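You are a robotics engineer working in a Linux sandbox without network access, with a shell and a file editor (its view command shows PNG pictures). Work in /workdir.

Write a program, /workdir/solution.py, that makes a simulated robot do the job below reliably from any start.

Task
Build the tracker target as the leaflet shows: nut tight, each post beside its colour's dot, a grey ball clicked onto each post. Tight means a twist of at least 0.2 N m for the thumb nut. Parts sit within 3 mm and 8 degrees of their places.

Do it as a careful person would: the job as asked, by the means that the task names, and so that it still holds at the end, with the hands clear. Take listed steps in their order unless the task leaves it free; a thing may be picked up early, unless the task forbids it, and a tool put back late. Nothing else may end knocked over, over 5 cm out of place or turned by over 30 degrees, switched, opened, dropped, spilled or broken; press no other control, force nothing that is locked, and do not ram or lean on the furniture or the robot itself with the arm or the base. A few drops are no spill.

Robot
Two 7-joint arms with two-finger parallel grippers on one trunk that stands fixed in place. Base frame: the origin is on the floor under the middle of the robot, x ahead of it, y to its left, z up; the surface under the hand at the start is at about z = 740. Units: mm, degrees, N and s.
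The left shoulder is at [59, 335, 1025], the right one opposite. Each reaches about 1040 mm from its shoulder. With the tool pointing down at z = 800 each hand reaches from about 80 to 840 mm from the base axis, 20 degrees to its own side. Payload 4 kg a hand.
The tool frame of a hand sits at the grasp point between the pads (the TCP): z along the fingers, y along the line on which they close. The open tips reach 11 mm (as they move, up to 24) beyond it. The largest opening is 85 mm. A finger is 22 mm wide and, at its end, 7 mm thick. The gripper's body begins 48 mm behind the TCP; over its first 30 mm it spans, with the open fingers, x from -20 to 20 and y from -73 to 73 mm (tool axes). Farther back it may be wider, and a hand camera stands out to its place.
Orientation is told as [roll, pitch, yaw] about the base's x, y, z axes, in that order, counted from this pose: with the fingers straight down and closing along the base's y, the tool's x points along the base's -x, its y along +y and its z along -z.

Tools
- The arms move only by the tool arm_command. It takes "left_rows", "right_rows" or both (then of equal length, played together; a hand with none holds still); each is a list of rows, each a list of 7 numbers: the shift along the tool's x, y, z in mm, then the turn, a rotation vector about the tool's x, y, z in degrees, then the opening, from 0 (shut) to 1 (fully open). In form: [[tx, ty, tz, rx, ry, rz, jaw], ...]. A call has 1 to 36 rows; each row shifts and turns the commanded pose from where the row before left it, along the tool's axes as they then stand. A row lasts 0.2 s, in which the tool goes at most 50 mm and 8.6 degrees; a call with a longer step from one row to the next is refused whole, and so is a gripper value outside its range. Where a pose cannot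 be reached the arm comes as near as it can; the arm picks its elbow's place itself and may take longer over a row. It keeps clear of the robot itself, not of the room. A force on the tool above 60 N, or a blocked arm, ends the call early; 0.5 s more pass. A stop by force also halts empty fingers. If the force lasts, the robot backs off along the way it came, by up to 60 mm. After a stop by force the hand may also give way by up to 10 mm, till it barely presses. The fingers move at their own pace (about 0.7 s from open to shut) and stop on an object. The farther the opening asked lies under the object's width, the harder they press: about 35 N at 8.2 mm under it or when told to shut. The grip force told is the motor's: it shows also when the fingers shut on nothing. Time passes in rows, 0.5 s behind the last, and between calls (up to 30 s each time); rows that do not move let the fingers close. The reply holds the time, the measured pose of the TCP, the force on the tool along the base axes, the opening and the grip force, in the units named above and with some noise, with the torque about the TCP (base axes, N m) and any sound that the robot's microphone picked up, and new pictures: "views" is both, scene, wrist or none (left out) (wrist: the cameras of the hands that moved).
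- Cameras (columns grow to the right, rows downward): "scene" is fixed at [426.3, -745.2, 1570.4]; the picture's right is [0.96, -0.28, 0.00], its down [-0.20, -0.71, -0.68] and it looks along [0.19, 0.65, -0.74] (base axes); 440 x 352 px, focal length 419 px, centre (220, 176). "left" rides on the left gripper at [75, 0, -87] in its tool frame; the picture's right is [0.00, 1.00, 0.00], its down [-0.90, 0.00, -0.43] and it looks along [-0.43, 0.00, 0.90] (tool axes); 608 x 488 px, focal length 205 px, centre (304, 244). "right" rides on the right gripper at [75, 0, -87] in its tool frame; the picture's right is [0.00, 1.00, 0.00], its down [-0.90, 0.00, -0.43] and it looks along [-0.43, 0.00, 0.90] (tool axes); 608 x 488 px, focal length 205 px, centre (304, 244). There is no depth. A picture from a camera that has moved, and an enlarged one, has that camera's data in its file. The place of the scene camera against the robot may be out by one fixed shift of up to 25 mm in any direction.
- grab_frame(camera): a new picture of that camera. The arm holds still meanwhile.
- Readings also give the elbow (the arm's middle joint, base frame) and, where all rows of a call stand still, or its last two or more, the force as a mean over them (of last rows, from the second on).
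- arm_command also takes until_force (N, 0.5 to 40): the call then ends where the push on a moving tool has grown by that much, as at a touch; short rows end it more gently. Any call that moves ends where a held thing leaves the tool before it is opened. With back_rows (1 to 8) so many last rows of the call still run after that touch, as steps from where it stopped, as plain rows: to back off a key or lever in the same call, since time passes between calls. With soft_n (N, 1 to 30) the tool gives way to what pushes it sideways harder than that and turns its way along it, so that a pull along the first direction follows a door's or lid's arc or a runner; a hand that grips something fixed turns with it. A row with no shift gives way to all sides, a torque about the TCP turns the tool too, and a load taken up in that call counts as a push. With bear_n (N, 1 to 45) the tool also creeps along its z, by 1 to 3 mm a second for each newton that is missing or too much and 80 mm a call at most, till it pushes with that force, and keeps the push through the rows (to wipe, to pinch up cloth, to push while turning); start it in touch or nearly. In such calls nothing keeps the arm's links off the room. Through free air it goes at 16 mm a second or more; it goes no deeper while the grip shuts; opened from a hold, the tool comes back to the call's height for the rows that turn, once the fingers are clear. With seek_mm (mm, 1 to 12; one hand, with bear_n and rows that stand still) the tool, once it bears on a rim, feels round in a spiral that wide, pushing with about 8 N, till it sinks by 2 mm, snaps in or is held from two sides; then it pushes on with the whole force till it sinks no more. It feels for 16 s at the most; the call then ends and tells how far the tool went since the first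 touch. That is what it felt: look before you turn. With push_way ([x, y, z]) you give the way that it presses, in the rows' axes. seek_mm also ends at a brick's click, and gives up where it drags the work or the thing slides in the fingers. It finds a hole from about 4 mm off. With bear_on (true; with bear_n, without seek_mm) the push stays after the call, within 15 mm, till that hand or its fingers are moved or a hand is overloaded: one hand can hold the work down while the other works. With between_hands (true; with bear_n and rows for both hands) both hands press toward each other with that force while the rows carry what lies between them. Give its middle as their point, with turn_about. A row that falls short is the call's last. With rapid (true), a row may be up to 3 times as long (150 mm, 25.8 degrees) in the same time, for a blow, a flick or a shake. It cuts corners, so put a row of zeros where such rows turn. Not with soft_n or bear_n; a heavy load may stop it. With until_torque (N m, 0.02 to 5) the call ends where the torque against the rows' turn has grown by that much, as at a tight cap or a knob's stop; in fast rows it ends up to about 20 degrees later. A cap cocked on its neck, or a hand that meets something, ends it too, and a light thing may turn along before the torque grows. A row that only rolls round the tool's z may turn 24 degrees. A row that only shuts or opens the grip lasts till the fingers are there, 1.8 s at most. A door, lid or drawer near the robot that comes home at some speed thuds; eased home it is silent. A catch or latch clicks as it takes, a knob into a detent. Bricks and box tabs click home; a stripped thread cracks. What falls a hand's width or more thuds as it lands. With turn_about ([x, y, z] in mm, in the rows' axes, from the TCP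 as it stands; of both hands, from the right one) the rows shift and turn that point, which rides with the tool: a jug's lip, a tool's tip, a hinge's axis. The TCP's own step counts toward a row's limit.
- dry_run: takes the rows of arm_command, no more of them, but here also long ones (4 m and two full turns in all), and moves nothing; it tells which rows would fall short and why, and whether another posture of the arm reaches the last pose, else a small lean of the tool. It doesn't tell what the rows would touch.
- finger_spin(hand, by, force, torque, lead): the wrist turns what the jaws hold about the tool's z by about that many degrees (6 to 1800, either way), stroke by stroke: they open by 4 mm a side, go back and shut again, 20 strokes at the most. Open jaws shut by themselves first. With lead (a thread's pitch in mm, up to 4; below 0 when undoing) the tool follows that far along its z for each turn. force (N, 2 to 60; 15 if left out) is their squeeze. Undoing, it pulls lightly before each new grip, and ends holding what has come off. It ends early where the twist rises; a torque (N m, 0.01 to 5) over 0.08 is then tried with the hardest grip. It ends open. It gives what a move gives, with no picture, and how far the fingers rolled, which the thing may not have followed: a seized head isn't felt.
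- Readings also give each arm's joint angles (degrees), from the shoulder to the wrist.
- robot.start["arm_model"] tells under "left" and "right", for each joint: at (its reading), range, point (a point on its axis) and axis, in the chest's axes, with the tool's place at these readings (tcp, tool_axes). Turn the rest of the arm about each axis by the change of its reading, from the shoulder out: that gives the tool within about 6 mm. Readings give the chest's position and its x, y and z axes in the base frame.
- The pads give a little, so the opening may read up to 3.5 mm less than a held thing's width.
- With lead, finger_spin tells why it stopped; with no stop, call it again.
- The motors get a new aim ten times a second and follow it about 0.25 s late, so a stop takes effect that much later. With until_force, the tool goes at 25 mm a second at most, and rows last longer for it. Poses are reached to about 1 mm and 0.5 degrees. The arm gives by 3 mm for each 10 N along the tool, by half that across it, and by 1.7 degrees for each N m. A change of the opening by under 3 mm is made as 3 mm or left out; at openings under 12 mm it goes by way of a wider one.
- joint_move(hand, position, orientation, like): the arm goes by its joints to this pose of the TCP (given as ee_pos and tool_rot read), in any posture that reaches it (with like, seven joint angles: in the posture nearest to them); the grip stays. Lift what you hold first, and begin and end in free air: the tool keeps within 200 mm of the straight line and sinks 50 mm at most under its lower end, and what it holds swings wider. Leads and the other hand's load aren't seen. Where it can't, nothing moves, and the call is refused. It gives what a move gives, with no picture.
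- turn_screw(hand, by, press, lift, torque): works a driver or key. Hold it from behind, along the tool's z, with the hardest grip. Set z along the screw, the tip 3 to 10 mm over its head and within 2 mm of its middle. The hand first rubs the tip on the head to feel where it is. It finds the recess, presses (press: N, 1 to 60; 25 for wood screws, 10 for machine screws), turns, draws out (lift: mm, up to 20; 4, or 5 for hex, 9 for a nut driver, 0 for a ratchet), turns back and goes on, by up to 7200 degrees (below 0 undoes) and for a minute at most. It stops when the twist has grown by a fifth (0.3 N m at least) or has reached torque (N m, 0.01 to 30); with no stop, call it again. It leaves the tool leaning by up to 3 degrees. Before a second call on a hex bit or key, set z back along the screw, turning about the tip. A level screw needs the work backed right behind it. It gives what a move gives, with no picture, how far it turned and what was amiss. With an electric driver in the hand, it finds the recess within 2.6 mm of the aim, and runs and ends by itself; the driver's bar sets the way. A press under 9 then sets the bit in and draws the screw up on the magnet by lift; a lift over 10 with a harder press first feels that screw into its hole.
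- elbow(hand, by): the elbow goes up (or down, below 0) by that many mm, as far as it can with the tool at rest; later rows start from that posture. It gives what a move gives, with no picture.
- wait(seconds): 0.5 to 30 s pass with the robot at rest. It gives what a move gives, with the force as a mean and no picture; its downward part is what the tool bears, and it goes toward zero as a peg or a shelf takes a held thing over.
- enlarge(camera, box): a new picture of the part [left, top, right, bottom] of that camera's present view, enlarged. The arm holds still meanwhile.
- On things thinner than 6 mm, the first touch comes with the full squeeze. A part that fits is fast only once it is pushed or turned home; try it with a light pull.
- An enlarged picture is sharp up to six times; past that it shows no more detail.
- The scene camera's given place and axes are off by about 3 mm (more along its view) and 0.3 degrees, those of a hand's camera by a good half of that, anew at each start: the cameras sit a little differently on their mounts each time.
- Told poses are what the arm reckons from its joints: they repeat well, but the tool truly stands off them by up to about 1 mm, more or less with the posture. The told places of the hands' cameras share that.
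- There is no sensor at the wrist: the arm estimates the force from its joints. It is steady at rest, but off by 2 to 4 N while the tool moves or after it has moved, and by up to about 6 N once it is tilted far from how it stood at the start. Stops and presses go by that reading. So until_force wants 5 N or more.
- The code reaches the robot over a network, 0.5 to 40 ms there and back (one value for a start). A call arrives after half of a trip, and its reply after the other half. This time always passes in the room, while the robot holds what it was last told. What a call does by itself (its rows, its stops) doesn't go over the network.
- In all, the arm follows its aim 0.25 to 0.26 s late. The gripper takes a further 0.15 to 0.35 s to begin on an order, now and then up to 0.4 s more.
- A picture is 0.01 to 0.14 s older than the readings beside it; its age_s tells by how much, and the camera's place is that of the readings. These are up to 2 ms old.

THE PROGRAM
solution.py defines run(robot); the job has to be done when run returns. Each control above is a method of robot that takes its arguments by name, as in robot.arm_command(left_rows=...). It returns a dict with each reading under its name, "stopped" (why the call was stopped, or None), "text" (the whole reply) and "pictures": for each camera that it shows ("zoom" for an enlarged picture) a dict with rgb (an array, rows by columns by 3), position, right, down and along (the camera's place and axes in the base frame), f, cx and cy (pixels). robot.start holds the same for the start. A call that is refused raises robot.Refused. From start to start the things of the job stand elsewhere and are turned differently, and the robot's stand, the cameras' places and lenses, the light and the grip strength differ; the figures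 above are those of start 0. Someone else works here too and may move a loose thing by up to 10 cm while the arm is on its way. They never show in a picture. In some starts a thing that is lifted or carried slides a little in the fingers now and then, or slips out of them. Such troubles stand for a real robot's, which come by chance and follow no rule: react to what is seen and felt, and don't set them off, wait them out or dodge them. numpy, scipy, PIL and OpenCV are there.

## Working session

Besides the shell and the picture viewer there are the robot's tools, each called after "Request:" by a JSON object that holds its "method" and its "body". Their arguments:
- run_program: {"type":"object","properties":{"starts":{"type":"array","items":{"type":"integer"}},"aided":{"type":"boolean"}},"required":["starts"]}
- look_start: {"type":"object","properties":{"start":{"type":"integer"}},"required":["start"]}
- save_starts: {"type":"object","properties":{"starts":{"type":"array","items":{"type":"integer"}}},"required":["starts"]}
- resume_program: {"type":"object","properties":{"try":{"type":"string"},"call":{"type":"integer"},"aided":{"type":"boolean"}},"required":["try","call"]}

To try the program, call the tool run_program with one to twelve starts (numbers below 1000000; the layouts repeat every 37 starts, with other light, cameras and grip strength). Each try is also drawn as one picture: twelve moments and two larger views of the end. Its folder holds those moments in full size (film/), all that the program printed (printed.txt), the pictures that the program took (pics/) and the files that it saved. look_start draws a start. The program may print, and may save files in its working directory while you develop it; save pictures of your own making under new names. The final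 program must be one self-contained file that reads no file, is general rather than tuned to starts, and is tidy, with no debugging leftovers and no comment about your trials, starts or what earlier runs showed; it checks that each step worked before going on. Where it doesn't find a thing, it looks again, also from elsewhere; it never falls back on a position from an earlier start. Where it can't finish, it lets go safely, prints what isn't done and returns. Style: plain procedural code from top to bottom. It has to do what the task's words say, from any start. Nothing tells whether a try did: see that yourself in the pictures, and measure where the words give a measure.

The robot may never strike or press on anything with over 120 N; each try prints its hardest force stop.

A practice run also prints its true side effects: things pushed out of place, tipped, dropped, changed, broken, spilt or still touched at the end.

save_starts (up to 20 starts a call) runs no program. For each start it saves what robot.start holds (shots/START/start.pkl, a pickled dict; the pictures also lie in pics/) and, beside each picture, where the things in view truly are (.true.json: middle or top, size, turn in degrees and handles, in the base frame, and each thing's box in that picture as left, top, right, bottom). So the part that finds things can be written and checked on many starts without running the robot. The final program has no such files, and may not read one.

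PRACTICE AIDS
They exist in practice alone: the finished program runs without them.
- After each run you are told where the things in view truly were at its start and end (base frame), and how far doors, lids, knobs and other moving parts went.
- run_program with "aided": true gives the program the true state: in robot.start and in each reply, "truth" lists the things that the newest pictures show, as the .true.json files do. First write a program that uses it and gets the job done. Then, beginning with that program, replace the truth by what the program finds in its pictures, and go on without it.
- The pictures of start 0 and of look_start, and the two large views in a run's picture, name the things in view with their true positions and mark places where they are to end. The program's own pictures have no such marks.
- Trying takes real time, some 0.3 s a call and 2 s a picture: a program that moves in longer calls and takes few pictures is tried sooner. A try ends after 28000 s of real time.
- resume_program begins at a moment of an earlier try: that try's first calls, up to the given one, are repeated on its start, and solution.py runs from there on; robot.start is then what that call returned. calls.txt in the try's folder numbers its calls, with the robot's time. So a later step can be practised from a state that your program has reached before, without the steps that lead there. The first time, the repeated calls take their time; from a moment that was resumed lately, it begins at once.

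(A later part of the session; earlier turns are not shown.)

```bash
cd /workdir; cat src/d_cam.py src/e_fit.py src/f_find.py
```

```text
# ---------------------------------------------------------------- cameras

LENS = np.array([75.0, 0.0, -87.5])         # the hand camera's nominal place and axes in the tool frame
LENS_AXES = np.array([[0.0, 1.0, 0.0], [-0.9026, 0.0, -0.4305], [-0.4305, 0.0, 0.9026]]).T
TABLE_TINT = np.array([0.77, 1.0, 0.82])


def project(view, points):
    seen = (np.asarray(points) - view.eye) @ view.axes
    return seen[..., :2] / np.maximum(seen[..., 2:], 1.0) * view.focal + view.centre


def on_level(view, pixel, z):
    ray = view.axes @ [*((pixel - view.centre) / view.focal), 1.0]
    return view.eye + ray * (z - view.eye[2]) / min(ray[2], -1e-3)


def scale_at(view, point):
    """Pixels to a millimetre."""
    return view.focal / max((point - view.eye) @ view.axes[:, 2], 1.0)


def shade(rgb, colour):
    """A measure that is about 1 on things of that colour and about 0 around them; "any" gives three of them."""
    r, g, b = np.moveaxis(rgb + 0.04, -1, 0)
    total = r + g + b
    greenness, warmth = (g - (r + b) / 2) / total, (r - b) / total
    return {
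        "red": lambda: (r - 1.5 * g + 0.5 * b) / total / 0.55,
        "blue": lambda: (b - np.maximum(r, g)) / total / 0.22,
        "green": lambda: (greenness - 0.05) / 0.24 - 3 * np.maximum(warmth, 0),
        "brass": lambda: (np.minimum(r, g) - b) / total / 0.28,
        "orange": lambda: warmth / 0.55,
        "grey": lambda: (np.clip([1 - greenness / 0.075, 1.5 - abs(warmth) / 0.12], 0, 1).prod(0)
                         * np.maximum(np.log(total / 1.15) / 0.65, 0)),
        "light": lambda: np.minimum(r, b) - 0.65,
        "dark": lambda: -np.log(g),
        "table": lambda: (greenness > 0.028) & (greenness < 0.14) & (abs(warmth) < 0.12) & (total > 1),
        "any": lambda: np.stack([np.log(total), 10 * greenness, 3 * warmth], -1),
    }[colour]()


def make_view(hand, picture):
    """A picture with its colours evened out by the table's, and the camera's calibrated place."""
    arm = cell.arms[hand]
    rgb = cv2.GaussianBlur(np.asarray(picture["rgb"], np.float32), (0, 0), 0.8)
    pixels = rgb[::4, ::4].reshape(-1, 3) + 1
    greenness = pixels[:, 1] / np.sqrt(pixels[:, 0] * pixels[:, 2])
    table = pixels[(greenness > 1.15) & (greenness < 1.6) & (pixels[:, 1] > 35)]
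    if len(table) > 0.1 * len(pixels) or arm.gains is None:
        arm.gains = TABLE_TINT / np.median(table if len(table) else pixels, axis=0)
    tool, opening = tool_pose(hand), cell.reading[hand + "_width"]
    view = SimpleNamespace(
        rgb=rgb * arm.gains.astype(np.float32), eye=np.asarray(picture["position"]) + tool[1] @ arm.lens,
        axes=np.column_stack([picture["right"], picture["down"], picture["along"]]), focal=picture["f"],
        centre=np.array([picture["cx"], picture["cy"]]) - 0.5, hand=hand, tool=tool, opening=opening,
        hidden=np.zeros(rgb.shape[:2], np.uint8))
    for box in gripper_boxes(opening)[:-3]:
        paint(view.hidden, view, placed(block(*box), tool), 1.5)
    if arm.load:
        blank_out(view, arm.load.kind.shapes, compose(tool, arm.hold))
    return view


def paint(mask, view, points, margin):
    """Marks in the mask what a convex piece covers, with a margin."""
    hull = np.rint(cv2.convexHull(np.clip(project(view, points), -9000, 9000).astype(np.float32))).astype(np.int32)
    cv2.fillConvexPoly(mask, hull, 1)
    cv2.polylines(mask, [hull], True, 1, int(np.clip(2 * margin * scale_at(view, np.mean(points, axis=0)), 1, 40)))


def blank_out(view, shapes, pose):
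    for shape in shapes:
        paint(view.hidden, view, placed(shape.points, pose), 1.2)


def is_shown(view, pixels, border=4):
    last = np.array(view.hidden.shape[::-1]) - 1
    column, row = np.moveaxis(np.clip(pixels, 0, last).astype(int), -1, 0)
    return ((pixels >= border) & (pixels <= last - border)).all(-1) & (view.hidden[row, column] == 0)


def in_tool(view):
    """The same view told in the tool's frame, with the hand and its load no longer blanked out."""
    eye, axes = compose(inverse(view.tool), (view.eye, view.axes))
    return SimpleNamespace(**{**vars(view), "eye": eye, "axes": axes, "hidden": np.zeros_like(view.hidden)})


def snap(hand, box):
    return make_view(hand, order("enlarge", camera=hand, box=[int(edge) for edge in box])["pictures"]["zoom"])


def snap_around(hand, points, margin):
    """An enlarged picture that holds the points with a margin around them."""
    whole = cell.robot.start["pictures"][hand]
    size = np.array(whole["rgb"].shape[1::-1])
    place, axes = tool_pose(hand)
    view = SimpleNamespace(eye=place + axes @ LENS, axes=axes @ LENS_AXES, focal=whole["f"], centre=size / 2)
    pixels = project(view, points)
    need = np.ptp(pixels, axis=0) + 2 * margin * scale_at(view, np.mean(points, axis=0))
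    half = size * np.clip(max(need / size), 1 / 6, 1) / 2
    middle = np.clip((pixels.min(0) + pixels.max(0)) / 2, half, size - half)
    return snap(hand, [*(middle - half), *(middle + half)])


# ---------------------------------------------------------------- fitting shapes to pictures

def freedom(shifts=(), turns=()):
    """The ways in which a fit may move a thing, each as large as the error to be expected."""
    return np.array([[*shift, 0, 0, 0] for shift in shifts] + [[0, 0, 0, *spin] for spin in turns], float)


def on_floor(spread, spin=0):
    return freedom(spread * np.eye(3)[:2], [spin * UP] if spin else [])


def nudged(pose, move, pivot):
    return pivot + move[:3] + turn(move[3:]) @ (pose[0] - pivot), turn(move[3:]) @ pose[1]


def outline(view, points):
    """The corners of a convex piece's outline, in space and in the picture, and its sides' outward normals."""
    pixels = project(view, points).astype(np.float32)
    corners = cv2.convexHull(pixels, returnPoints=False)[:, 0]
    sides = np.roll(pixels[corners], -1, 0) - pixels[corners]
    lengths = np.hypot(*sides.T) + 1e-6
    return points[corners], pixels[corners], sides[:, ::-1] * [1, -1] / lengths[:, None], lengths


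def find_edges(view, shapes, pose, span):
    """Points on the shapes' outlines, their normals, how far along these an edge lies, and how clear it is."""
    scale = scale_at(view, pose[0])
    outlines = [outline(view, placed(shape.points, pose)) for shape in shapes]
    offsets = np.arange(-int(span * scale) - 4, int(span * scale) + 5)
    found = [(np.zeros((0, 3)), np.zeros((0, 2)), np.zeros(0), np.zeros(0))]
    for shape, (corners, _, normals, lengths) in zip(shapes, outlines):
        too_small = shape.colour == "any" and lengths.sum() < 60
        if not shape.colour or too_small or shape.facing * (view.eye - corners[0]) @ pose[1][:, 2] < 0:
            continue
        count, ends = int(np.clip(lengths.sum() / 4, 10, 70)), np.cumsum(lengths)
        steps = (np.arange(count) + 0.5) * ends[-1] / count
        side = np.searchsorted(ends, steps)
        share = ((ends[side] - steps) / lengths[side])[:, None]
        points = share * corners[side] + (1 - share) * np.roll(corners, -1, 0)[side]
        pixels, normals = project(view, points), normals[side]
        keep = is_shown(view, pixels)
        for other, (_, polygon, outward, _) in zip(shapes, outlines):
            if other is not shape and not other.facing and not shape.facing:
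                keep &= (pixels @ outward.T - (polygon * outward).sum(1)).max(1) > 1.5
        if keep.any():
            across = (pixels[keep, None] + offsets[:, None] * normals[keep, None]).astype(np.float32)
            profiles = shade(cv2.remap(view.rgb, across, None, cv2.INTER_LINEAR, None, cv2.BORDER_REPLICATE), shape.colour)
            found.append((points[keep], normals[keep], *steepest_fall(profiles, offsets, max(1.0, scale / 6))))
    return [np.concatenate(column) for column in zip(*found)]


def steepest_fall(profiles, offsets, blur):
    fall = -gaussian_filter1d(profiles, blur, axis=1, order=1, mode="nearest") * blur
    if fall.ndim == 3:
        fall = np.linalg.norm(fall, axis=2)
    best = (fall * np.exp(-(offsets / offsets[-1]) ** 2))[:, 1:-1].argmax(1) + 1
    before, peak, after = (fall[np.arange(len(fall)), best + step] for step in (-1, 0, 1))
    between = np.clip((before - after) / np.minimum(2 * (before - 2 * peak + after), -1e-6), -1, 1)
    return offsets[best] + between, np.clip((peak - 0.03) / 0.08, 0, 1)


def fit(views, shapes, pose, moves, span, pivot=None):
    """Moves the shapes from `pose` onto their edges, looked for `span` to both sides.

    Gives the pose, the share of the visible outline that lies on an edge, and the number of points that do.
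    """
    start, amounts = pose, np.zeros(len(moves))
    pivot = pose[0] if pivot is None else pivot
    for reach in (span, span / 2, span / 4, span / 6):
        found = []
        for view in views:
            points, normals, gaps, clear = find_edges(view, shapes, pose, reach)
            flow = moves[:, None, :3] + np.cross(np.radians(moves[:, None, 3:]), points - pivot)
            slopes = 100 * ((project(view, points + flow / 100) - project(view, points)) * normals).sum(2).T
            found.append((slopes, gaps, clear, np.full(len(gaps), scale_at(view, pose[0]))))
        slopes, gaps, clear, scale = (np.concatenate(column) for column in zip(*found))
        step = np.zeros(len(moves))
        for width in (reach, reach / 2, reach / 3, reach / 3):
            miss = (gaps - slopes @ step) / np.maximum(width * scale, 1.5)
            weighted = slopes.T * clear / (1 + miss ** 2) ** 2 / 3
            step = np.linalg.solve(weighted @ slopes + np.eye(len(moves)), weighted @ gaps - amounts)
        amounts += step
        pose = nudged(start, amounts @ moves, pivot)
    hits = clear @ np.exp(-((gaps - slopes @ step) / np.maximum(0.5 * scale, 2.6)) ** 4)
    return SimpleNamespace(pose=pose, share=hits / (len(gaps) + 3), hits=hits)


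def search(view, shapes, pose, moves, span, pivot, hops):
    """Fits from `pose` and from poses a hop away; one of those wins only if it is clearly better."""
    near = fit([view], shapes, pose, moves, span, pivot)
    far = max((fit([view], shapes, nudged(pose, hop, pivot), moves, span, pivot + hop[:3]) for hop in hops),
              key=lambda result: result.hits)
    log('   search', near.share, near.hits, far.hits, 'FAR' if far.hits > 1.2 * near.hits + 2 else '')
    return far if far.hits > 1.2 * near.hits + 2 else near


def calibrate(hand, views):
    """Finds how the camera sits on its mount from where it sees the open pads."""
    views = [in_tool(view) for view in views]
    result = fit(views, pad_shapes(views[0].opening), (np.zeros(3), np.eye(3)), freedom(4 * np.eye(3)), 6)
    if result.share > 0.3:
        cell.arms[hand].lens = cell.arms[hand].lens - result.pose[0]
    return result


# ---------------------------------------------------------------- the table and what is on it

MAP_CORNER, MAP_SIZE = np.array([200, -800]), np.array([1000, 1600])     # height maps, 1 mm to a cell


def map_cells(points):
    index = np.clip(np.rint(np.asarray(points)[..., :2] - MAP_CORNER).astype(int), 0, MAP_SIZE - 1)
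    return index[..., 0], index[..., 1]


def height_map(pieces):
    """How high above the table these convex pieces reach."""
    heights = np.zeros(MAP_SIZE, np.uint8)
    for points in sorted(pieces, key=lambda points: points[:, 2].max()):
        hull = cv2.convexHull(np.column_stack(map_cells(points)[::-1]).astype(np.int32))
        cv2.fillConvexPoly(heights, hull, int(np.clip(round(points[:, 2].max() - TABLE), 0, 255)))
    return heights


def disc(radius):
    return cv2.getStructuringElement(cv2.MORPH_ELLIPSE, (2 * radius + 1, 2 * radius + 1))


def pieces_of(shapes, pose):
    return [placed(shape.points, pose) for shape in shapes if not shape.facing]


def middle_of(kind, pose):
    return placed([0, 0, kind.middle], pose)


def blobs(view, colour, least, most):
    """The outlines, in pixels, of the patches of a colour whose area in mm2 lies between the two."""
    mask = cv2.morphologyEx((shade(view.rgb, colour) > 0.5).astype(np.uint8), cv2.MORPH_CLOSE, disc(1))
    for contour in cv2.findContours(mask * (1 - view.hidden), cv2.RETR_LIST, cv2.CHAIN_APPROX_NONE)[0]:
        if len(contour) > 7 and cv2.contourArea(contour, oriented=True) < 0:
            hull = cv2.convexHull(contour)[:, 0].astype(float)
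            if least < area(np.array([on_level(view, pixel, TABLE + 12)[:2] for pixel in hull])) < most:
                yield hull


def area(polygon):
    return cv2.contourArea(polygon.astype(np.float32))


def centre_of(polygon):
    moments = cv2.moments(polygon.astype(np.float32))
    return np.array([moments["m10"], moments["m01"]]) / moments["m00"]


def showing(views, point):
    return [view for view in views if is_shown(view, project(view, point), -15 * scale_at(view, point))]


def best_fit(views, shapes, poses, moves, span):
    results = [fit(seen_by, shapes, pose, moves, span) for pose in poses if (seen_by := showing(views, pose[0]))]
    return max(results, key=lambda result: result.share, default=SimpleNamespace(share=0))


def find_base(views):
    """The base's pose, or None; its turn is taken from the one best picture, since the cameras never quite agree."""
    arrows = [on_level(view, centre_of(hull), TABLE + BASE_TOP) for view in views for hull in blobs(view, "orange", 200, 400)]
    guesses = [(arrow - turn(yaw * UP) @ ARROW.mean(0), turn(yaw * UP)) for arrow in arrows for yaw in range(0, 360, 20)]
    result = best_fit(views, BASE, guesses, on_floor(5, 10), 8)
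    log('base', result.share)
    if result.share < 0.5:
        return None
    singly = [fit([view], BASE, result.pose, on_floor(3, 5), 4) for view in views]
    return result.pose[0], max(singly, key=lambda single: single.hits).pose[1]


def bare_table(views, points):
    """Which points lie in front of bare table in some picture, so that nothing can be there."""
    bare = np.zeros(len(points), bool)
    for view in views:
        pixels = project(view, points)
        shown = is_shown(view, pixels, 1)
        bare[shown] |= shade(view.rgb[pixels[shown, 1].astype(int), pixels[shown, 0].astype(int)], "table")
    return bare


def map_scenery(views):
    """Maps what is too large to be a part: rack, tray and base, and other things as high as they might be."""
    coarse = 4
    grid = np.stack(np.mgrid[:MAP_SIZE[0]:coarse, :MAP_SIZE[1]:coarse], -1) + MAP_CORNER + coarse / 2
    grid = np.insert(grid, 2, TABLE + 6, 2)
    bare = bare_table(views, grid.reshape(-1, 3)).reshape(grid.shape[:2]).astype(np.uint8)
    bare = cv2.morphologyEx(bare, cv2.MORPH_OPEN, disc(1))
    top = max(cv2.findContours(bare, cv2.RETR_EXTERNAL, cv2.CHAIN_APPROX_SIMPLE)[0], key=cv2.contourArea)
    table = cv2.fillConvexPoly(np.zeros_like(bare), cv2.convexHull(top), 1)
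    count, labels = cv2.connectedComponents(cv2.morphologyEx(table * (1 - bare), cv2.MORPH_OPEN, disc(6)))
    floors, other, cell.holes = [], np.zeros_like(bare), []
    for label in range(1, count):
        points = grid[labels == label]
        plate = fit_plate(views, points)
        if plate:
            floors.append(placed(plate.corners, plate.pose))
            cell.holes.extend(placed(RACK_HOLES, plate.pose) if plate.top == RACK_TOP else [])
        elif length(points.mean(0) - cell.base[0]) > 40:
            other |= cv2.dilate((labels == label).astype(np.uint8), disc(2))
    standing = other > 0
    for z in range(10, 260, 10):
        other[standing] = z
        standing[standing] = ~bare_table(views, grid[standing] + z * UP)
    fine = np.ones((coarse, coarse), np.uint8)
    cell.table = np.kron(cv2.erode(table, disc(4)) * (other == 0), fine)
    cell.scenery = np.maximum(height_map(floors), np.kron(cv2.morphologyEx(other, cv2.MORPH_CLOSE, disc(4)), fine))
    cell.floor = np.maximum(cell.scenery, height_map([placed(lathe((60, 0), (60, BASE_TOP)), cell.base)]))


def fit_plate(views, points):
    """The rack or the tray, if one of them covers these points."""
    centre, sides, angle = cv2.minAreaRect(points[:, :2].astype(np.float32))
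    if abs(np.sort(sides) - PLATE).max() > 30:
        return None
    pose = np.array([*centre, TABLE]), turn((angle + 90 * (sides[0] > sides[1])) * UP)
    shades = [view.rgb[row, column].sum() for view in views for pixels in [project(view, points)]
              for column, row in pixels[is_shown(view, pixels)].astype(int)]
    top = RACK_TOP if np.median(shades) > 2.6 else TRAY_TOP
    corners = block(*np.outer(PLATE, [-0.5, 0.5]), (0, top))
    return SimpleNamespace(corners=corners, top=top, pose=fit(views, [solid(corners, "any")], pose, on_floor(8, 5), 12).pose)


def floor_under(view, pixel, above):
    """The points at which a pixel's ray passes so far `above` the floor that is there."""
    for floor in (BASE_TOP, RACK_TOP, TRAY_TOP, 0):
        point = on_level(view, pixel, TABLE + floor + above)
        if cell.floor[map_cells(point)] == floor and cell.table[map_cells(point)]:
            yield point


def stances(kind, view, hull):
    """The poses in which a round part could stand or lie to make this patch in the picture."""
    pixel = centre_of(hull)
    seen_at = kind.height if kind.family == "spacer" else kind.middle
    for point in floor_under(view, pixel, seen_at):
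        yield point - seen_at * UP, np.eye(3)
        if kind is NUT:
            yield point + (kind.height - seen_at) * UP, turn([0, 180, 0])
    flat = np.array([on_level(view, corner, TABLE + kind.width / 2)[:2] for corner in hull], np.float32)
    _, sides, angle = cv2.minAreaRect(flat)
    directions = (angle + 90 * (sides[1] > sides[0]) + np.arange(0, 360, 180 if kind.family == "post" else 45)) % 360
    for point in floor_under(view, pixel, kind.width / 2):
        for direction in directions[(kind.family != "spacer") | (abs(directions - 180) <= 90)]:
            yield lying(kind, point, direction)


def lying(kind, middle, direction, slope=0):
    axes = turn(direction * UP) @ turn([0, kind.lean - slope, 0])
    return middle - kind.middle * axes[:, 2], axes


def is_upright(pose):
    return pose[1][2, 2] > 0.8


def is_lying(kind, pose):
    return kind.family != "frame" and abs(pose[1][2, 2]) < 0.6


def is_propped(kind, pose):
    """Whether a part neither stands nor lies level."""
    return min(abs(pose[1][2, 2] - np.cos(np.radians([0, kind.lean, 180])))) > 1e-9


def shapes_of(kind, pose):
    return kind.shapes if is_upright(pose) else kind.side_shapes


def fit_part(views, kind, pose, span):
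    """Fits a part along its floor; one that is propped up may also rise and tip."""
    keyed = kind.family == "frame"
    moves = on_floor(span, 4 * span * (keyed or not is_upright(pose)))
    if is_propped(kind, pose):
        moves = np.vstack([moves, freedom([span * UP], 2 * span * pose[1].T[1 - keyed:2])])
    result = fit(showing(views, middle_of(kind, pose)) or views, shapes_of(kind, pose), pose, moves, span,
                 middle_of(kind, pose))
    return SimpleNamespace(kind=kind, **vars(result))


def merit(sighting):
    """How well a sighting fits, with credit for being level, for standing upright and for sitting in a hole."""
    in_hole = any(length(sighting.pose[0] - hole) < 5 for hole in cell.holes)
    return sighting.share + is_upright(sighting.pose) * (0.05 + 0.15 * in_hole) - 0.12 * is_propped(sighting.kind, sighting.pose)


def find_round(views, kinds, colour):
    """Sightings of parts of these kinds in patches of a colour; posts are first looked for in the rack's holes."""
    sightings = [fit_part(views, kind, (hole, np.eye(3)), 4) for kind in kinds if kind.family == "post"
                 for hole in cell.holes if showing(views, hole + kind.middle * UP)]
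    least, most = min(kind.width for kind in kinds) ** 2 / 3, max(kind.width * kind.height for kind in kinds) * 2.5
    for view in views:
        for hull in blobs(view, colour, least, most):
            if any(seen.share > 0.8 and cv2.pointPolygonTest(hull.astype(np.float32), project(
                    view, middle_of(seen.kind, seen.pose)).tolist(), False) > 0 for seen in sightings):
                continue
            results = []
            for kind in kinds:
                for pose in stances(kind, view, hull):
                    face = max(shapes_of(kind, pose), key=lambda shape: shape.colour == colour)
                    if area(hull) > 0.5 * area(outline(view, placed(face.points, pose))[1]):
                        results.append(fit_part(views, kind, pose, 5))
            for seen in sorted(results, key=merit)[-1:]:
                sightings.append(seen)
                if seen.kind.family == "post" and not is_upright(seen.pose):
                    middle, direction = middle_of(seen.kind, seen.pose), bearing(seen.pose[1][:, 2])
                    sightings += [fit_part(views, seen.kind, lying(seen.kind, middle, direction, slope), 5) for slope in (12, -12)]
    return sightings


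def dots_of(views, colour):
    """Where dots of a colour may be: on a level floor, or else where the rays from two pictures cross."""
    patches = [(view, centre_of(hull)) for view in views for hull in blobs(view, colour, 15, 140)]
    level = [point for view, pixel in patches for point in floor_under(view, pixel, DOT_HEIGHT)]
    crossings = []
    for (a, ray_a), (b, ray_b) in combinations([(view.eye, on_level(view, pixel, TABLE) - view.eye) for view, pixel in patches], 2):
        shares = np.linalg.lstsq(np.column_stack([ray_a, -ray_b]), b - a)[0]
        ends = a + shares[0] * ray_a, b + shares[1] * ray_b
        if length(ends[0] - ends[1]) < 4 and 0.7 < shares[0] < 1 and all(length(ends[0] - other) > 6 for other in crossings):
            crossings.append(np.mean(ends, axis=0))
    return level, crossings


def find_frames(views, kinds):
    """Sightings of the star and the bar, by their red and green dots."""
    sightings = []
    for kind, reds, greens, rolls in [(kind, *dots) for kind in kinds for dots in zip(
            dots_of(views, "red"), dots_of(views, "green"), ([0], [0, 12, -12, 24, -24]))]:
        between = kind.dots["green"] - kind.dots["red"]
        for red, green, roll in product(reds, greens, rolls):
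            slope = np.degrees(np.arctan2(green[2] - red[2], length((green - red)[:2]))) if len(rolls) > 1 else 0
            axes = turn(bearing(green - red) * UP) @ turn([0, -slope, 0]) @ turn([roll, 0, 0]) @ turn(-bearing(between) * UP)
            pose = red - axes @ kind.dots["red"], axes
            if is_upright(pose) and length(placed(kind.dots["green"], pose) - green) < 7 and not any(
                    seen.share > 0.7 and length(seen.pose[0] - pose[0]) < 12 for seen in sightings):
                sightings.append(fit_part(views, kind, pose, 4))
    return sightings


def sight_parts(views, kinds):
    """All parts of these kinds that the pictures show, the clearest first."""
    kinds = list({kind.name: kind for kind in kinds}.values())
    sightings = find_frames(views, [kind for kind in kinds if kind.family == "frame"])
    for colour in dict.fromkeys(colour for kind in kinds for colour in kind.colours):
        sightings += find_round(views, [kind for kind in kinds if colour in kind.colours], colour)
    distinct = []
    for seen in sorted(sightings, key=merit, reverse=True):
        taken = height_map([piece for other in distinct for piece in pieces_of(other.kind.shapes, other.pose)])
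        if seen.share > 0.3 and not taken[map_cells(middle_of(seen.kind, seen.pose))]:
            distinct.append(seen)
    return distinct
```

```bash
cd /workdir; cat src/g_plan.py
```

```text
# ---------------------------------------------------------------- planning

PLAY, NARROW_PLAY = 6.0, 3.0        # the gap between each open pad and the part, as a rule and in a tight place
HOVER = 55.0                        # how far above a grip the hand stops to look
EASY = 4.0                          # the cost up to which a move is taken without looking for a better one
TIP, SHIFT = 40, 42.0               # how far the target may be tipped, and moved from its place, to free a part


def obstacles(without=None):
    pieces = pieces_of(BASE, cell.base)
    for part in cell.parts:
        if part is not without and part.pose is not None:
            pieces += pieces_of(part.kind.shapes, part.pose)
    return np.maximum(cell.floor, height_map(pieces))


def room_without(part):
    """The obstacles' heights, widened by three margins, each with what it costs to come that near."""
    heights = obstacles(part)
    return [(cv2.dilate(heights, disc(margin)), cost) for margin, cost in ((2, np.inf), (5, 1.5), (10, 0.4))]


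@cache
def hand_points(width, play=PLAY):
    """Points all over the hand, opened for a part of that width."""
    opening = min(width + 2 * play, FULL_OPENING)
    tip = finger_tip(opening)
    points = [shape.points[::3] for shape in pad_shapes(opening) if shape.colour]
    for xs, ys, zs in gripper_boxes(opening):
        if zs[1] > -25:
            points.append(block(xs, ys, (zs[0], min(zs[1], tip - 5)), 5))
        else:
            points.append(block(*[np.add(sorted(sides), (-3, 3)) for sides in (xs, ys, zs)], 10))
    return np.vstack(points) + (finger_tip(width) - tip) * UP


def is_covered(part):
    """Whether something reaches over a part, so that it can't be lifted straight up."""
    own = height_map(pieces_of(part.kind.shapes, part.pose))
    return (obstacles(part)[own > 0] > own[own > 0] + 6.0).mean() > 0.04


def is_crowded(part):
    return length((part.pose[0] - cell.base[0])[:2]) < 140


def pose_cost(hand, tool, width, room, rise, play=PLAY):
    """What it costs to hold a part at this pose of the tool, coming straight down from `rise` above."""
    cost = max(strain(hand, tool), strain(hand, raised(tool, rise)))
    if cost < np.inf:
        points = placed(hand_points(width, play), tool)
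        where = map_cells(points)
        cost += next((price for heights, price in room if (points[:, 2] < TABLE + 1 + heights[where]).any()), 0)
    return cost


def pinching(point, width, bite, axes, tilt):
    """The tool's pose for holding a point between the pads' lower corners, which reach `bite` below it."""
    sine = abs(np.sin(np.radians(tilt)))
    inward = np.clip((bite - 5) / (sine + 0.3), 0, 6)
    behind_tips = 5 + (bite - 5 - inward * sine) / np.cos(np.radians(tilt))
    return point - axes @ [(inward - 6) * (1 if tilt >= 0 else -1), 0, finger_tip(width) - behind_tips], axes


def gripping(kind, pose, heading, tilt):
    """The tool's pose for taking a part that stands or lies at `pose`.

    The nut is so low that it can be stood up only in the very middle of the pads' tips.
    """
    point, axes = placed(kind.grip * UP, pose), tool_axes(heading, tilt)
    if is_upright(pose):
        return pinching(point, kind.width, kind.bite, pose[1] @ tool_axes(heading - bearing(pose[1][:, 0]), tilt), tilt)
    if kind is NUT:
        return point - (finger_tip(kind.width) - 5) * axes[:, 2], axes
    return pinching(point, kind.width, min(kind.bite, kind.width / 2 - 1.5), axes, tilt)


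def spun(pose, angle):
    return pose[0], turn(angle * UP) @ pose[1]


def best_move(kind, start, goal, room, rise, plumb=False):
    """The cheapest way to take a part from `start` to `goal` in one grip; with `plumb` the tool must point down."""
    best = SimpleNamespace(cost=np.inf)
    if is_upright(start):
        hub_flats = bearing(start[1][:, 0]) + np.arange(22.5, 360, 45)
        headings = hub_flats if kind.family == "frame" else range(-180, 180, 15)
        tilts = (0, 2, 4) if plumb else range(-10, 51, 5)
    else:
        skews = (0, 15, -15, 30, -30) if kind is BALL and not is_upright(goal) else [0]
        headings, tilts = bearing(start[1][:, 1]) + np.add.outer((90, -90), skews).ravel(), range(-60, 61, 5)
    spins = range(0, 360, 15) if kind.family != "frame" and is_upright(goal) else [0]
    for hand in SIDE:
        for tilt in tilts:
            takes = [(pose_cost(hand, tool, kind.width, room, HOVER), tool)
                     for heading in headings for tool in [gripping(kind, start, heading, tilt)]]
            if kind.family != "frame" and is_upright(start):
                takes = [min(takes, key=lambda take: take[0])]
            for take_cost, tool in takes:
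                grip = compose(inverse(start), tool)
                lean = heading_and_tilt(goal[1] @ grip[1])[1]
                cost = take_cost + (tilt / 60) ** 4 + ((lean / 3) ** 2 if plumb else ((lean - 6) / 30) ** 2)
                for spin in spins if cost < best.cost else []:
                    seat = spun(goal, spin)
                    total = cost + pose_cost(hand, compose(seat, grip), kind.width, room, rise)
                    if total < best.cost:
                        best = SimpleNamespace(cost=total, hand=hand, grip=grip, goal=seat)
    return best


def free_spots(part):
    """A few roomy places on the table within easy reach."""
    blocked = (obstacles(part) > 0) | (cell.table == 0)
    roomy = cv2.distanceTransform((~blocked).astype(np.uint8), cv2.DIST_L2, 5)
    need = 25 + max(length(point[:2]) for shape in part.kind.shapes for point in shape.points[::5])
    spots = []
    for near in ((480, 0), (560, 170), (560, -170), (480, 300), (480, -300)):
        grid = np.stack(np.mgrid[-90:91:10, -90:91:10, :1], -1).reshape(-1, 3) + [*near, TABLE]
        space = roomy[map_cells(grid)]
        choice = np.argmax(np.minimum(space, need + 25) - 0.1 * np.hypot(*(grid[:, :2] - near).T))
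        if space[choice] > need:
            spots.append(grid[choice].astype(float))
    return spots


def stopovers(part, upright):
    """Poses in which the part could stand, or lie, on a free spot to be gripped anew."""
    kind = part.kind
    yaws = [0] if upright and kind.family != "frame" else range(0, 360, 30)
    return [(spot, turn(yaw * UP)) if upright else lying(kind, spot + kind.width / 2 * UP, yaw)
            for spot in free_spots(part) for yaw in yaws]


def cheapest(moves):
    return min(moves, key=lambda move: move.cost, default=SimpleNamespace(cost=np.inf))


def plan_move(part, step):
    """The next move for a part: to its seat, or to a free spot first if no single grip serves well.

    What lies on its side, but for a post, is first stood up on the table.
    """
    kind, room = part.kind, room_without(part)
    if is_covered(part) or not (is_upright(part.pose) or is_lying(kind, part.pose)):
        return cheapest([])
    to_seat = is_upright(part.pose) or kind.family == "post"
    goals = [seat_of(step)] if to_seat else stopovers(part, True)

    def onward(start):
        return cheapest(best_move(kind, start, goal, room, step.depth + 15, to_seat and kind is NUT) for goal in goals)

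    best = onward(part.pose)
    best.aim = "seat" if to_seat else "stopover"
    for between in stopovers(part, is_upright(part.pose)) if best.cost > EASY else []:
        first = best_move(kind, part.pose, between, room, HOVER)
        first.cost, first.aim = first.cost + 2, "stopover"
        if first.cost < best.cost:
            first.cost += onward(between).cost
            best = cheapest([best, first])
    best.part, best.width, best.play = part, kind.width, PLAY
    return best


def pinches(part):
    """All ways to pinch a part by one of its knobs: the tool's pose, the width held and how poor a hold it is."""
    axis = part.pose[1][:, 2]
    for centre, diameter, extent in part.kind.knobs:
        if abs(axis[2]) > 0.8 or part.kind is BALL:
            ways = [(heading, diameter) for heading in np.arange(0, 360, 15) + bearing(part.pose[1][:, 0])]
        else:
            ways = [(bearing(axis) + angle, extent if angle % 180 else diameter) for angle in range(0, 360, 90)]
        for (heading, width), tilt, bite in product(ways, range(-20, 61, 10), (6, 3.5)):
            if width < 35:
                tool = pinching(placed(centre, part.pose), width, bite, tool_axes(heading, tilt), tilt)
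                yield tool, width, (tilt / 60) ** 2 + (6 - bite) / 2 + length(centre[:2]) / 60


def plan_rescue(part):
    """Any way to get a part onto a free spot; one that is upside down is laid on its side, to be stood up next."""
    room, spots, best = [(cv2.dilate(obstacles(), disc(1)), np.inf)], free_spots(part), cheapest([])
    for (tool, width, poorness), hand in product([] if is_covered(part) else pinches(part), SIDE):
        grip, tilt = compose(inverse(part.pose), tool), heading_and_tilt(tool[1])[1]
        turns_over = part.pose[1][2, 2] < -0.8
        cost = poorness + pose_cost(hand, tool, width, room, HOVER, NARROW_PLAY)
        for spot in spots if cost < best.cost else []:
            axes = tool_axes(bearing(spot - cell.arms[hand].shoulder), tilt - 90 * turns_over) @ grip[1].T
            body = np.vstack(pieces_of(part.kind.shapes, (np.zeros(3), axes)))
            goal = spot - [*body.mean(0)[:2], body[:, 2].min()], axes
            total = cost + pose_cost(hand, raised(compose(goal, grip), 2), width, room, HOVER, NARROW_PLAY)
            if total < best.cost:
                best = SimpleNamespace(cost=total, hand=hand, grip=grip, goal=goal, aim="rescue", part=part, width=width,
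                                       play=NARROW_PLAY)
    return best


def plan_shift(part):
    """A way to free a part from under the target's arms, by holding the target at its top.

    It is tipped if the part lies on its base, so that the part slides off, and then set down a little way off.
    """
    middle = middle_of(part.kind, part.pose)
    toward = bearing(middle - cell.base[0])
    angles = np.r_[0:TIP + 1:4, TIP:-1:-4] if length((middle - cell.base[0])[:2]) < 62 else [0]
    path = [nudged(cell.base, np.r_[0, 0, 0, angle * along(toward + 90)], cell.base[0] + 60 * along(toward)) for angle in angles]
    loose = [piece for other in cell.parts if other.pose and not other.built and other is not part
             for piece in pieces_of(other.kind.shapes, other.pose)]
    around = cv2.dilate(np.maximum(cell.scenery, height_map(loose)), disc(4))
    target = np.vstack(pieces_of(BASE, cell.base) + [piece for other in cell.parts if other.built
                                                     for piece in pieces_of(other.kind.shapes, other.pose)])
    places = [cell.home + SHIFT * along(angle) for angle in range(0, 360, 15)]
    places = [place for place in places if not any(
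        (moved[:, 2] < TABLE + around[map_cells(moved)]).any()
        for share in (0.3, 0.65, 1) for moved in [target + share * (place - cell.base[0])])]
    place = max(places + [cell.base[0]], key=lambda place: length((place - middle)[:2]))
    path += [raised(cell.base, 12), (place + 12 * UP, cell.base[1]), (place, cell.base[1])]
    has_nut = any(other.kind is NUT and other.built for other in cell.parts)
    point, width = (STEM_TOP - 1.5, NUT.width) if has_nut else (STEM_TOP - 4, 6)
    room, best = room_without(None), cheapest([])
    for hand, heading, tilt in product(SIDE if is_crowded(part) else [], range(-180, 180, 15), range(-10, 31, 10)):
        tool = pinching(placed(point * UP, cell.base), width, 5.5, tool_axes(heading, tilt), tilt)
        grip = compose(inverse(cell.base), tool)
        cost = pose_cost(hand, tool, width, room, HOVER) + max(strain(hand, compose(pose, grip)) for pose in path)
        if cost < best.cost:
            best = SimpleNamespace(cost=cost, hand=hand, grip=grip, path=path, width=width, aim="shift")
    return best


def choose_move(step):
    """Plans for the loose parts of the step's kind, first for those that the growing target will crowd."""
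    found = [part for part in cell.parts if part.kind is step.kind and not part.built and part.pose]
    if not found:
        raise Trouble(f"no {step.kind.name} is to be seen")
    for plan in (lambda part: plan_move(part, step), plan_rescue, plan_shift):
        moves = []
        for part in sorted(found, key=lambda part: (not is_crowded(part), not is_upright(part.pose))):
            moves.append(plan(part))
            if moves[-1].cost < (np.inf if is_crowded(part) else EASY):
                break
        if cheapest(moves).cost < np.inf:
            return cheapest(moves)
    raise Trouble(f"neither hand can get at the {step.kind.name}")


def within_reach(hand, pose):
    """The pose, drawn in level toward the shoulder if the arm would be stretched out."""
    arm = cell.arms[hand]
    wrist = pose[0] - arm.hand * pose[1][:, 2] - arm.shoulder
    most = np.sqrt(max((arm.upper + arm.fore - 8) ** 2 - wrist[2] ** 2, 0))
    return pose[0] - max(0, length(wrist[:2]) - most) * along(bearing(wrist)), pose[1]


def travel(hand, goal):
    """Swings the hand and its load to a pose, no higher than it takes to clear what lies between."""
    arm = cell.arms[hand]
    if cell.floor is None:
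        play(hand, [goal], 40)
        return
    ends = []
    for pose in (arm.aim, goal):
        wrist, direction = pose[0] - arm.hand * pose[1][:, 2] - arm.shoulder, arm_bearing(hand, pose)
        heading, tilt = heading_and_tilt(pose[1])
        ends.append([length(wrist[:2]), wrist[2], direction, wrap(heading - direction), tilt])
    count = int(3 + length(goal[0] - arm.aim[0]) / 18 + abs(np.diff(ends, axis=0)[0, 2:]).max() / 6)
    path = []
    for radius, z, direction, roll, tilt in np.linspace(*ends, count):
        axes = tool_axes(direction + roll, tilt)
        path.append((arm.shoulder + radius * along(direction) + z * UP + arm.hand * axes[:, 2], axes))
    path[0], path[-1] = arm.aim, goal
    points = np.vstack([hand_points(FULL_OPENING if arm.opening > 60 else 20)]
                       + (pieces_of(arm.load.kind.shapes, arm.hold) if arm.load else []))
    heights = np.maximum(cv2.dilate(obstacles(), disc(18)), 42) + TABLE + 16
    needed = np.array([pose[0][2] + max(0, (heights[map_cells(moved)] - moved[:, 2]).max())
                       for pose in path for moved in [placed(points, pose)]])
    apart = np.maximum(abs(np.subtract.outer(np.arange(count), np.arange(count))) - 1, 0)
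    levels = (needed - 12 * apart).max(1)
    path = [within_reach(hand, raised(pose, level - pose[0][2])) for pose, level in zip(path, levels)]
    stopped = play(hand, path + [goal])["stopped"]
    check_load(hand)
    if stopped:
        raise Trouble(f"the {hand} arm was stopped on its way ({stopped})")
    if not is_at(hand, goal):
        arm.aim = tool_pose(hand)
        play(hand, [goal])
    if not is_at(hand, goal):
        swing_to(hand, within_reach(hand, raised(goal, max(0, tool_pose(hand)[0][2] - goal[0][2]))))
        play(hand, [goal])
        check_load(hand)
    if not is_at(hand, goal):
        raise Trouble(f"the {hand} arm fell short of its pose")


def check_load(hand):
    arm = cell.arms[hand]
    if arm.load and cell.reading[hand + "_width"] < arm.held_width - 6:
        name, arm.load = arm.load.kind.name, None
        raise Trouble(f"the {name} is no longer between the fingers")


def rest_pose(hand):
    return np.array([330.0, SIDE[hand] * 480, 980]), tool_axes(0, 0)


def park(hand):
    if not is_at(hand, rest_pose(hand)):
        travel(hand, rest_pose(hand))


def untangle(hand):
    """A steep grip can leave the wrist flipped over, which costs it range; it is turned back where it is straight."""
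    if abs(cell.reading[hand + "_joint angles"][4]) > 100:
        pose = np.array([480.0, SIDE[hand] * 480, 1030]), tool_axes(0, 35)
        travel(hand, pose)
        with suppress(Trouble):
            swing_to(hand, pose)
```

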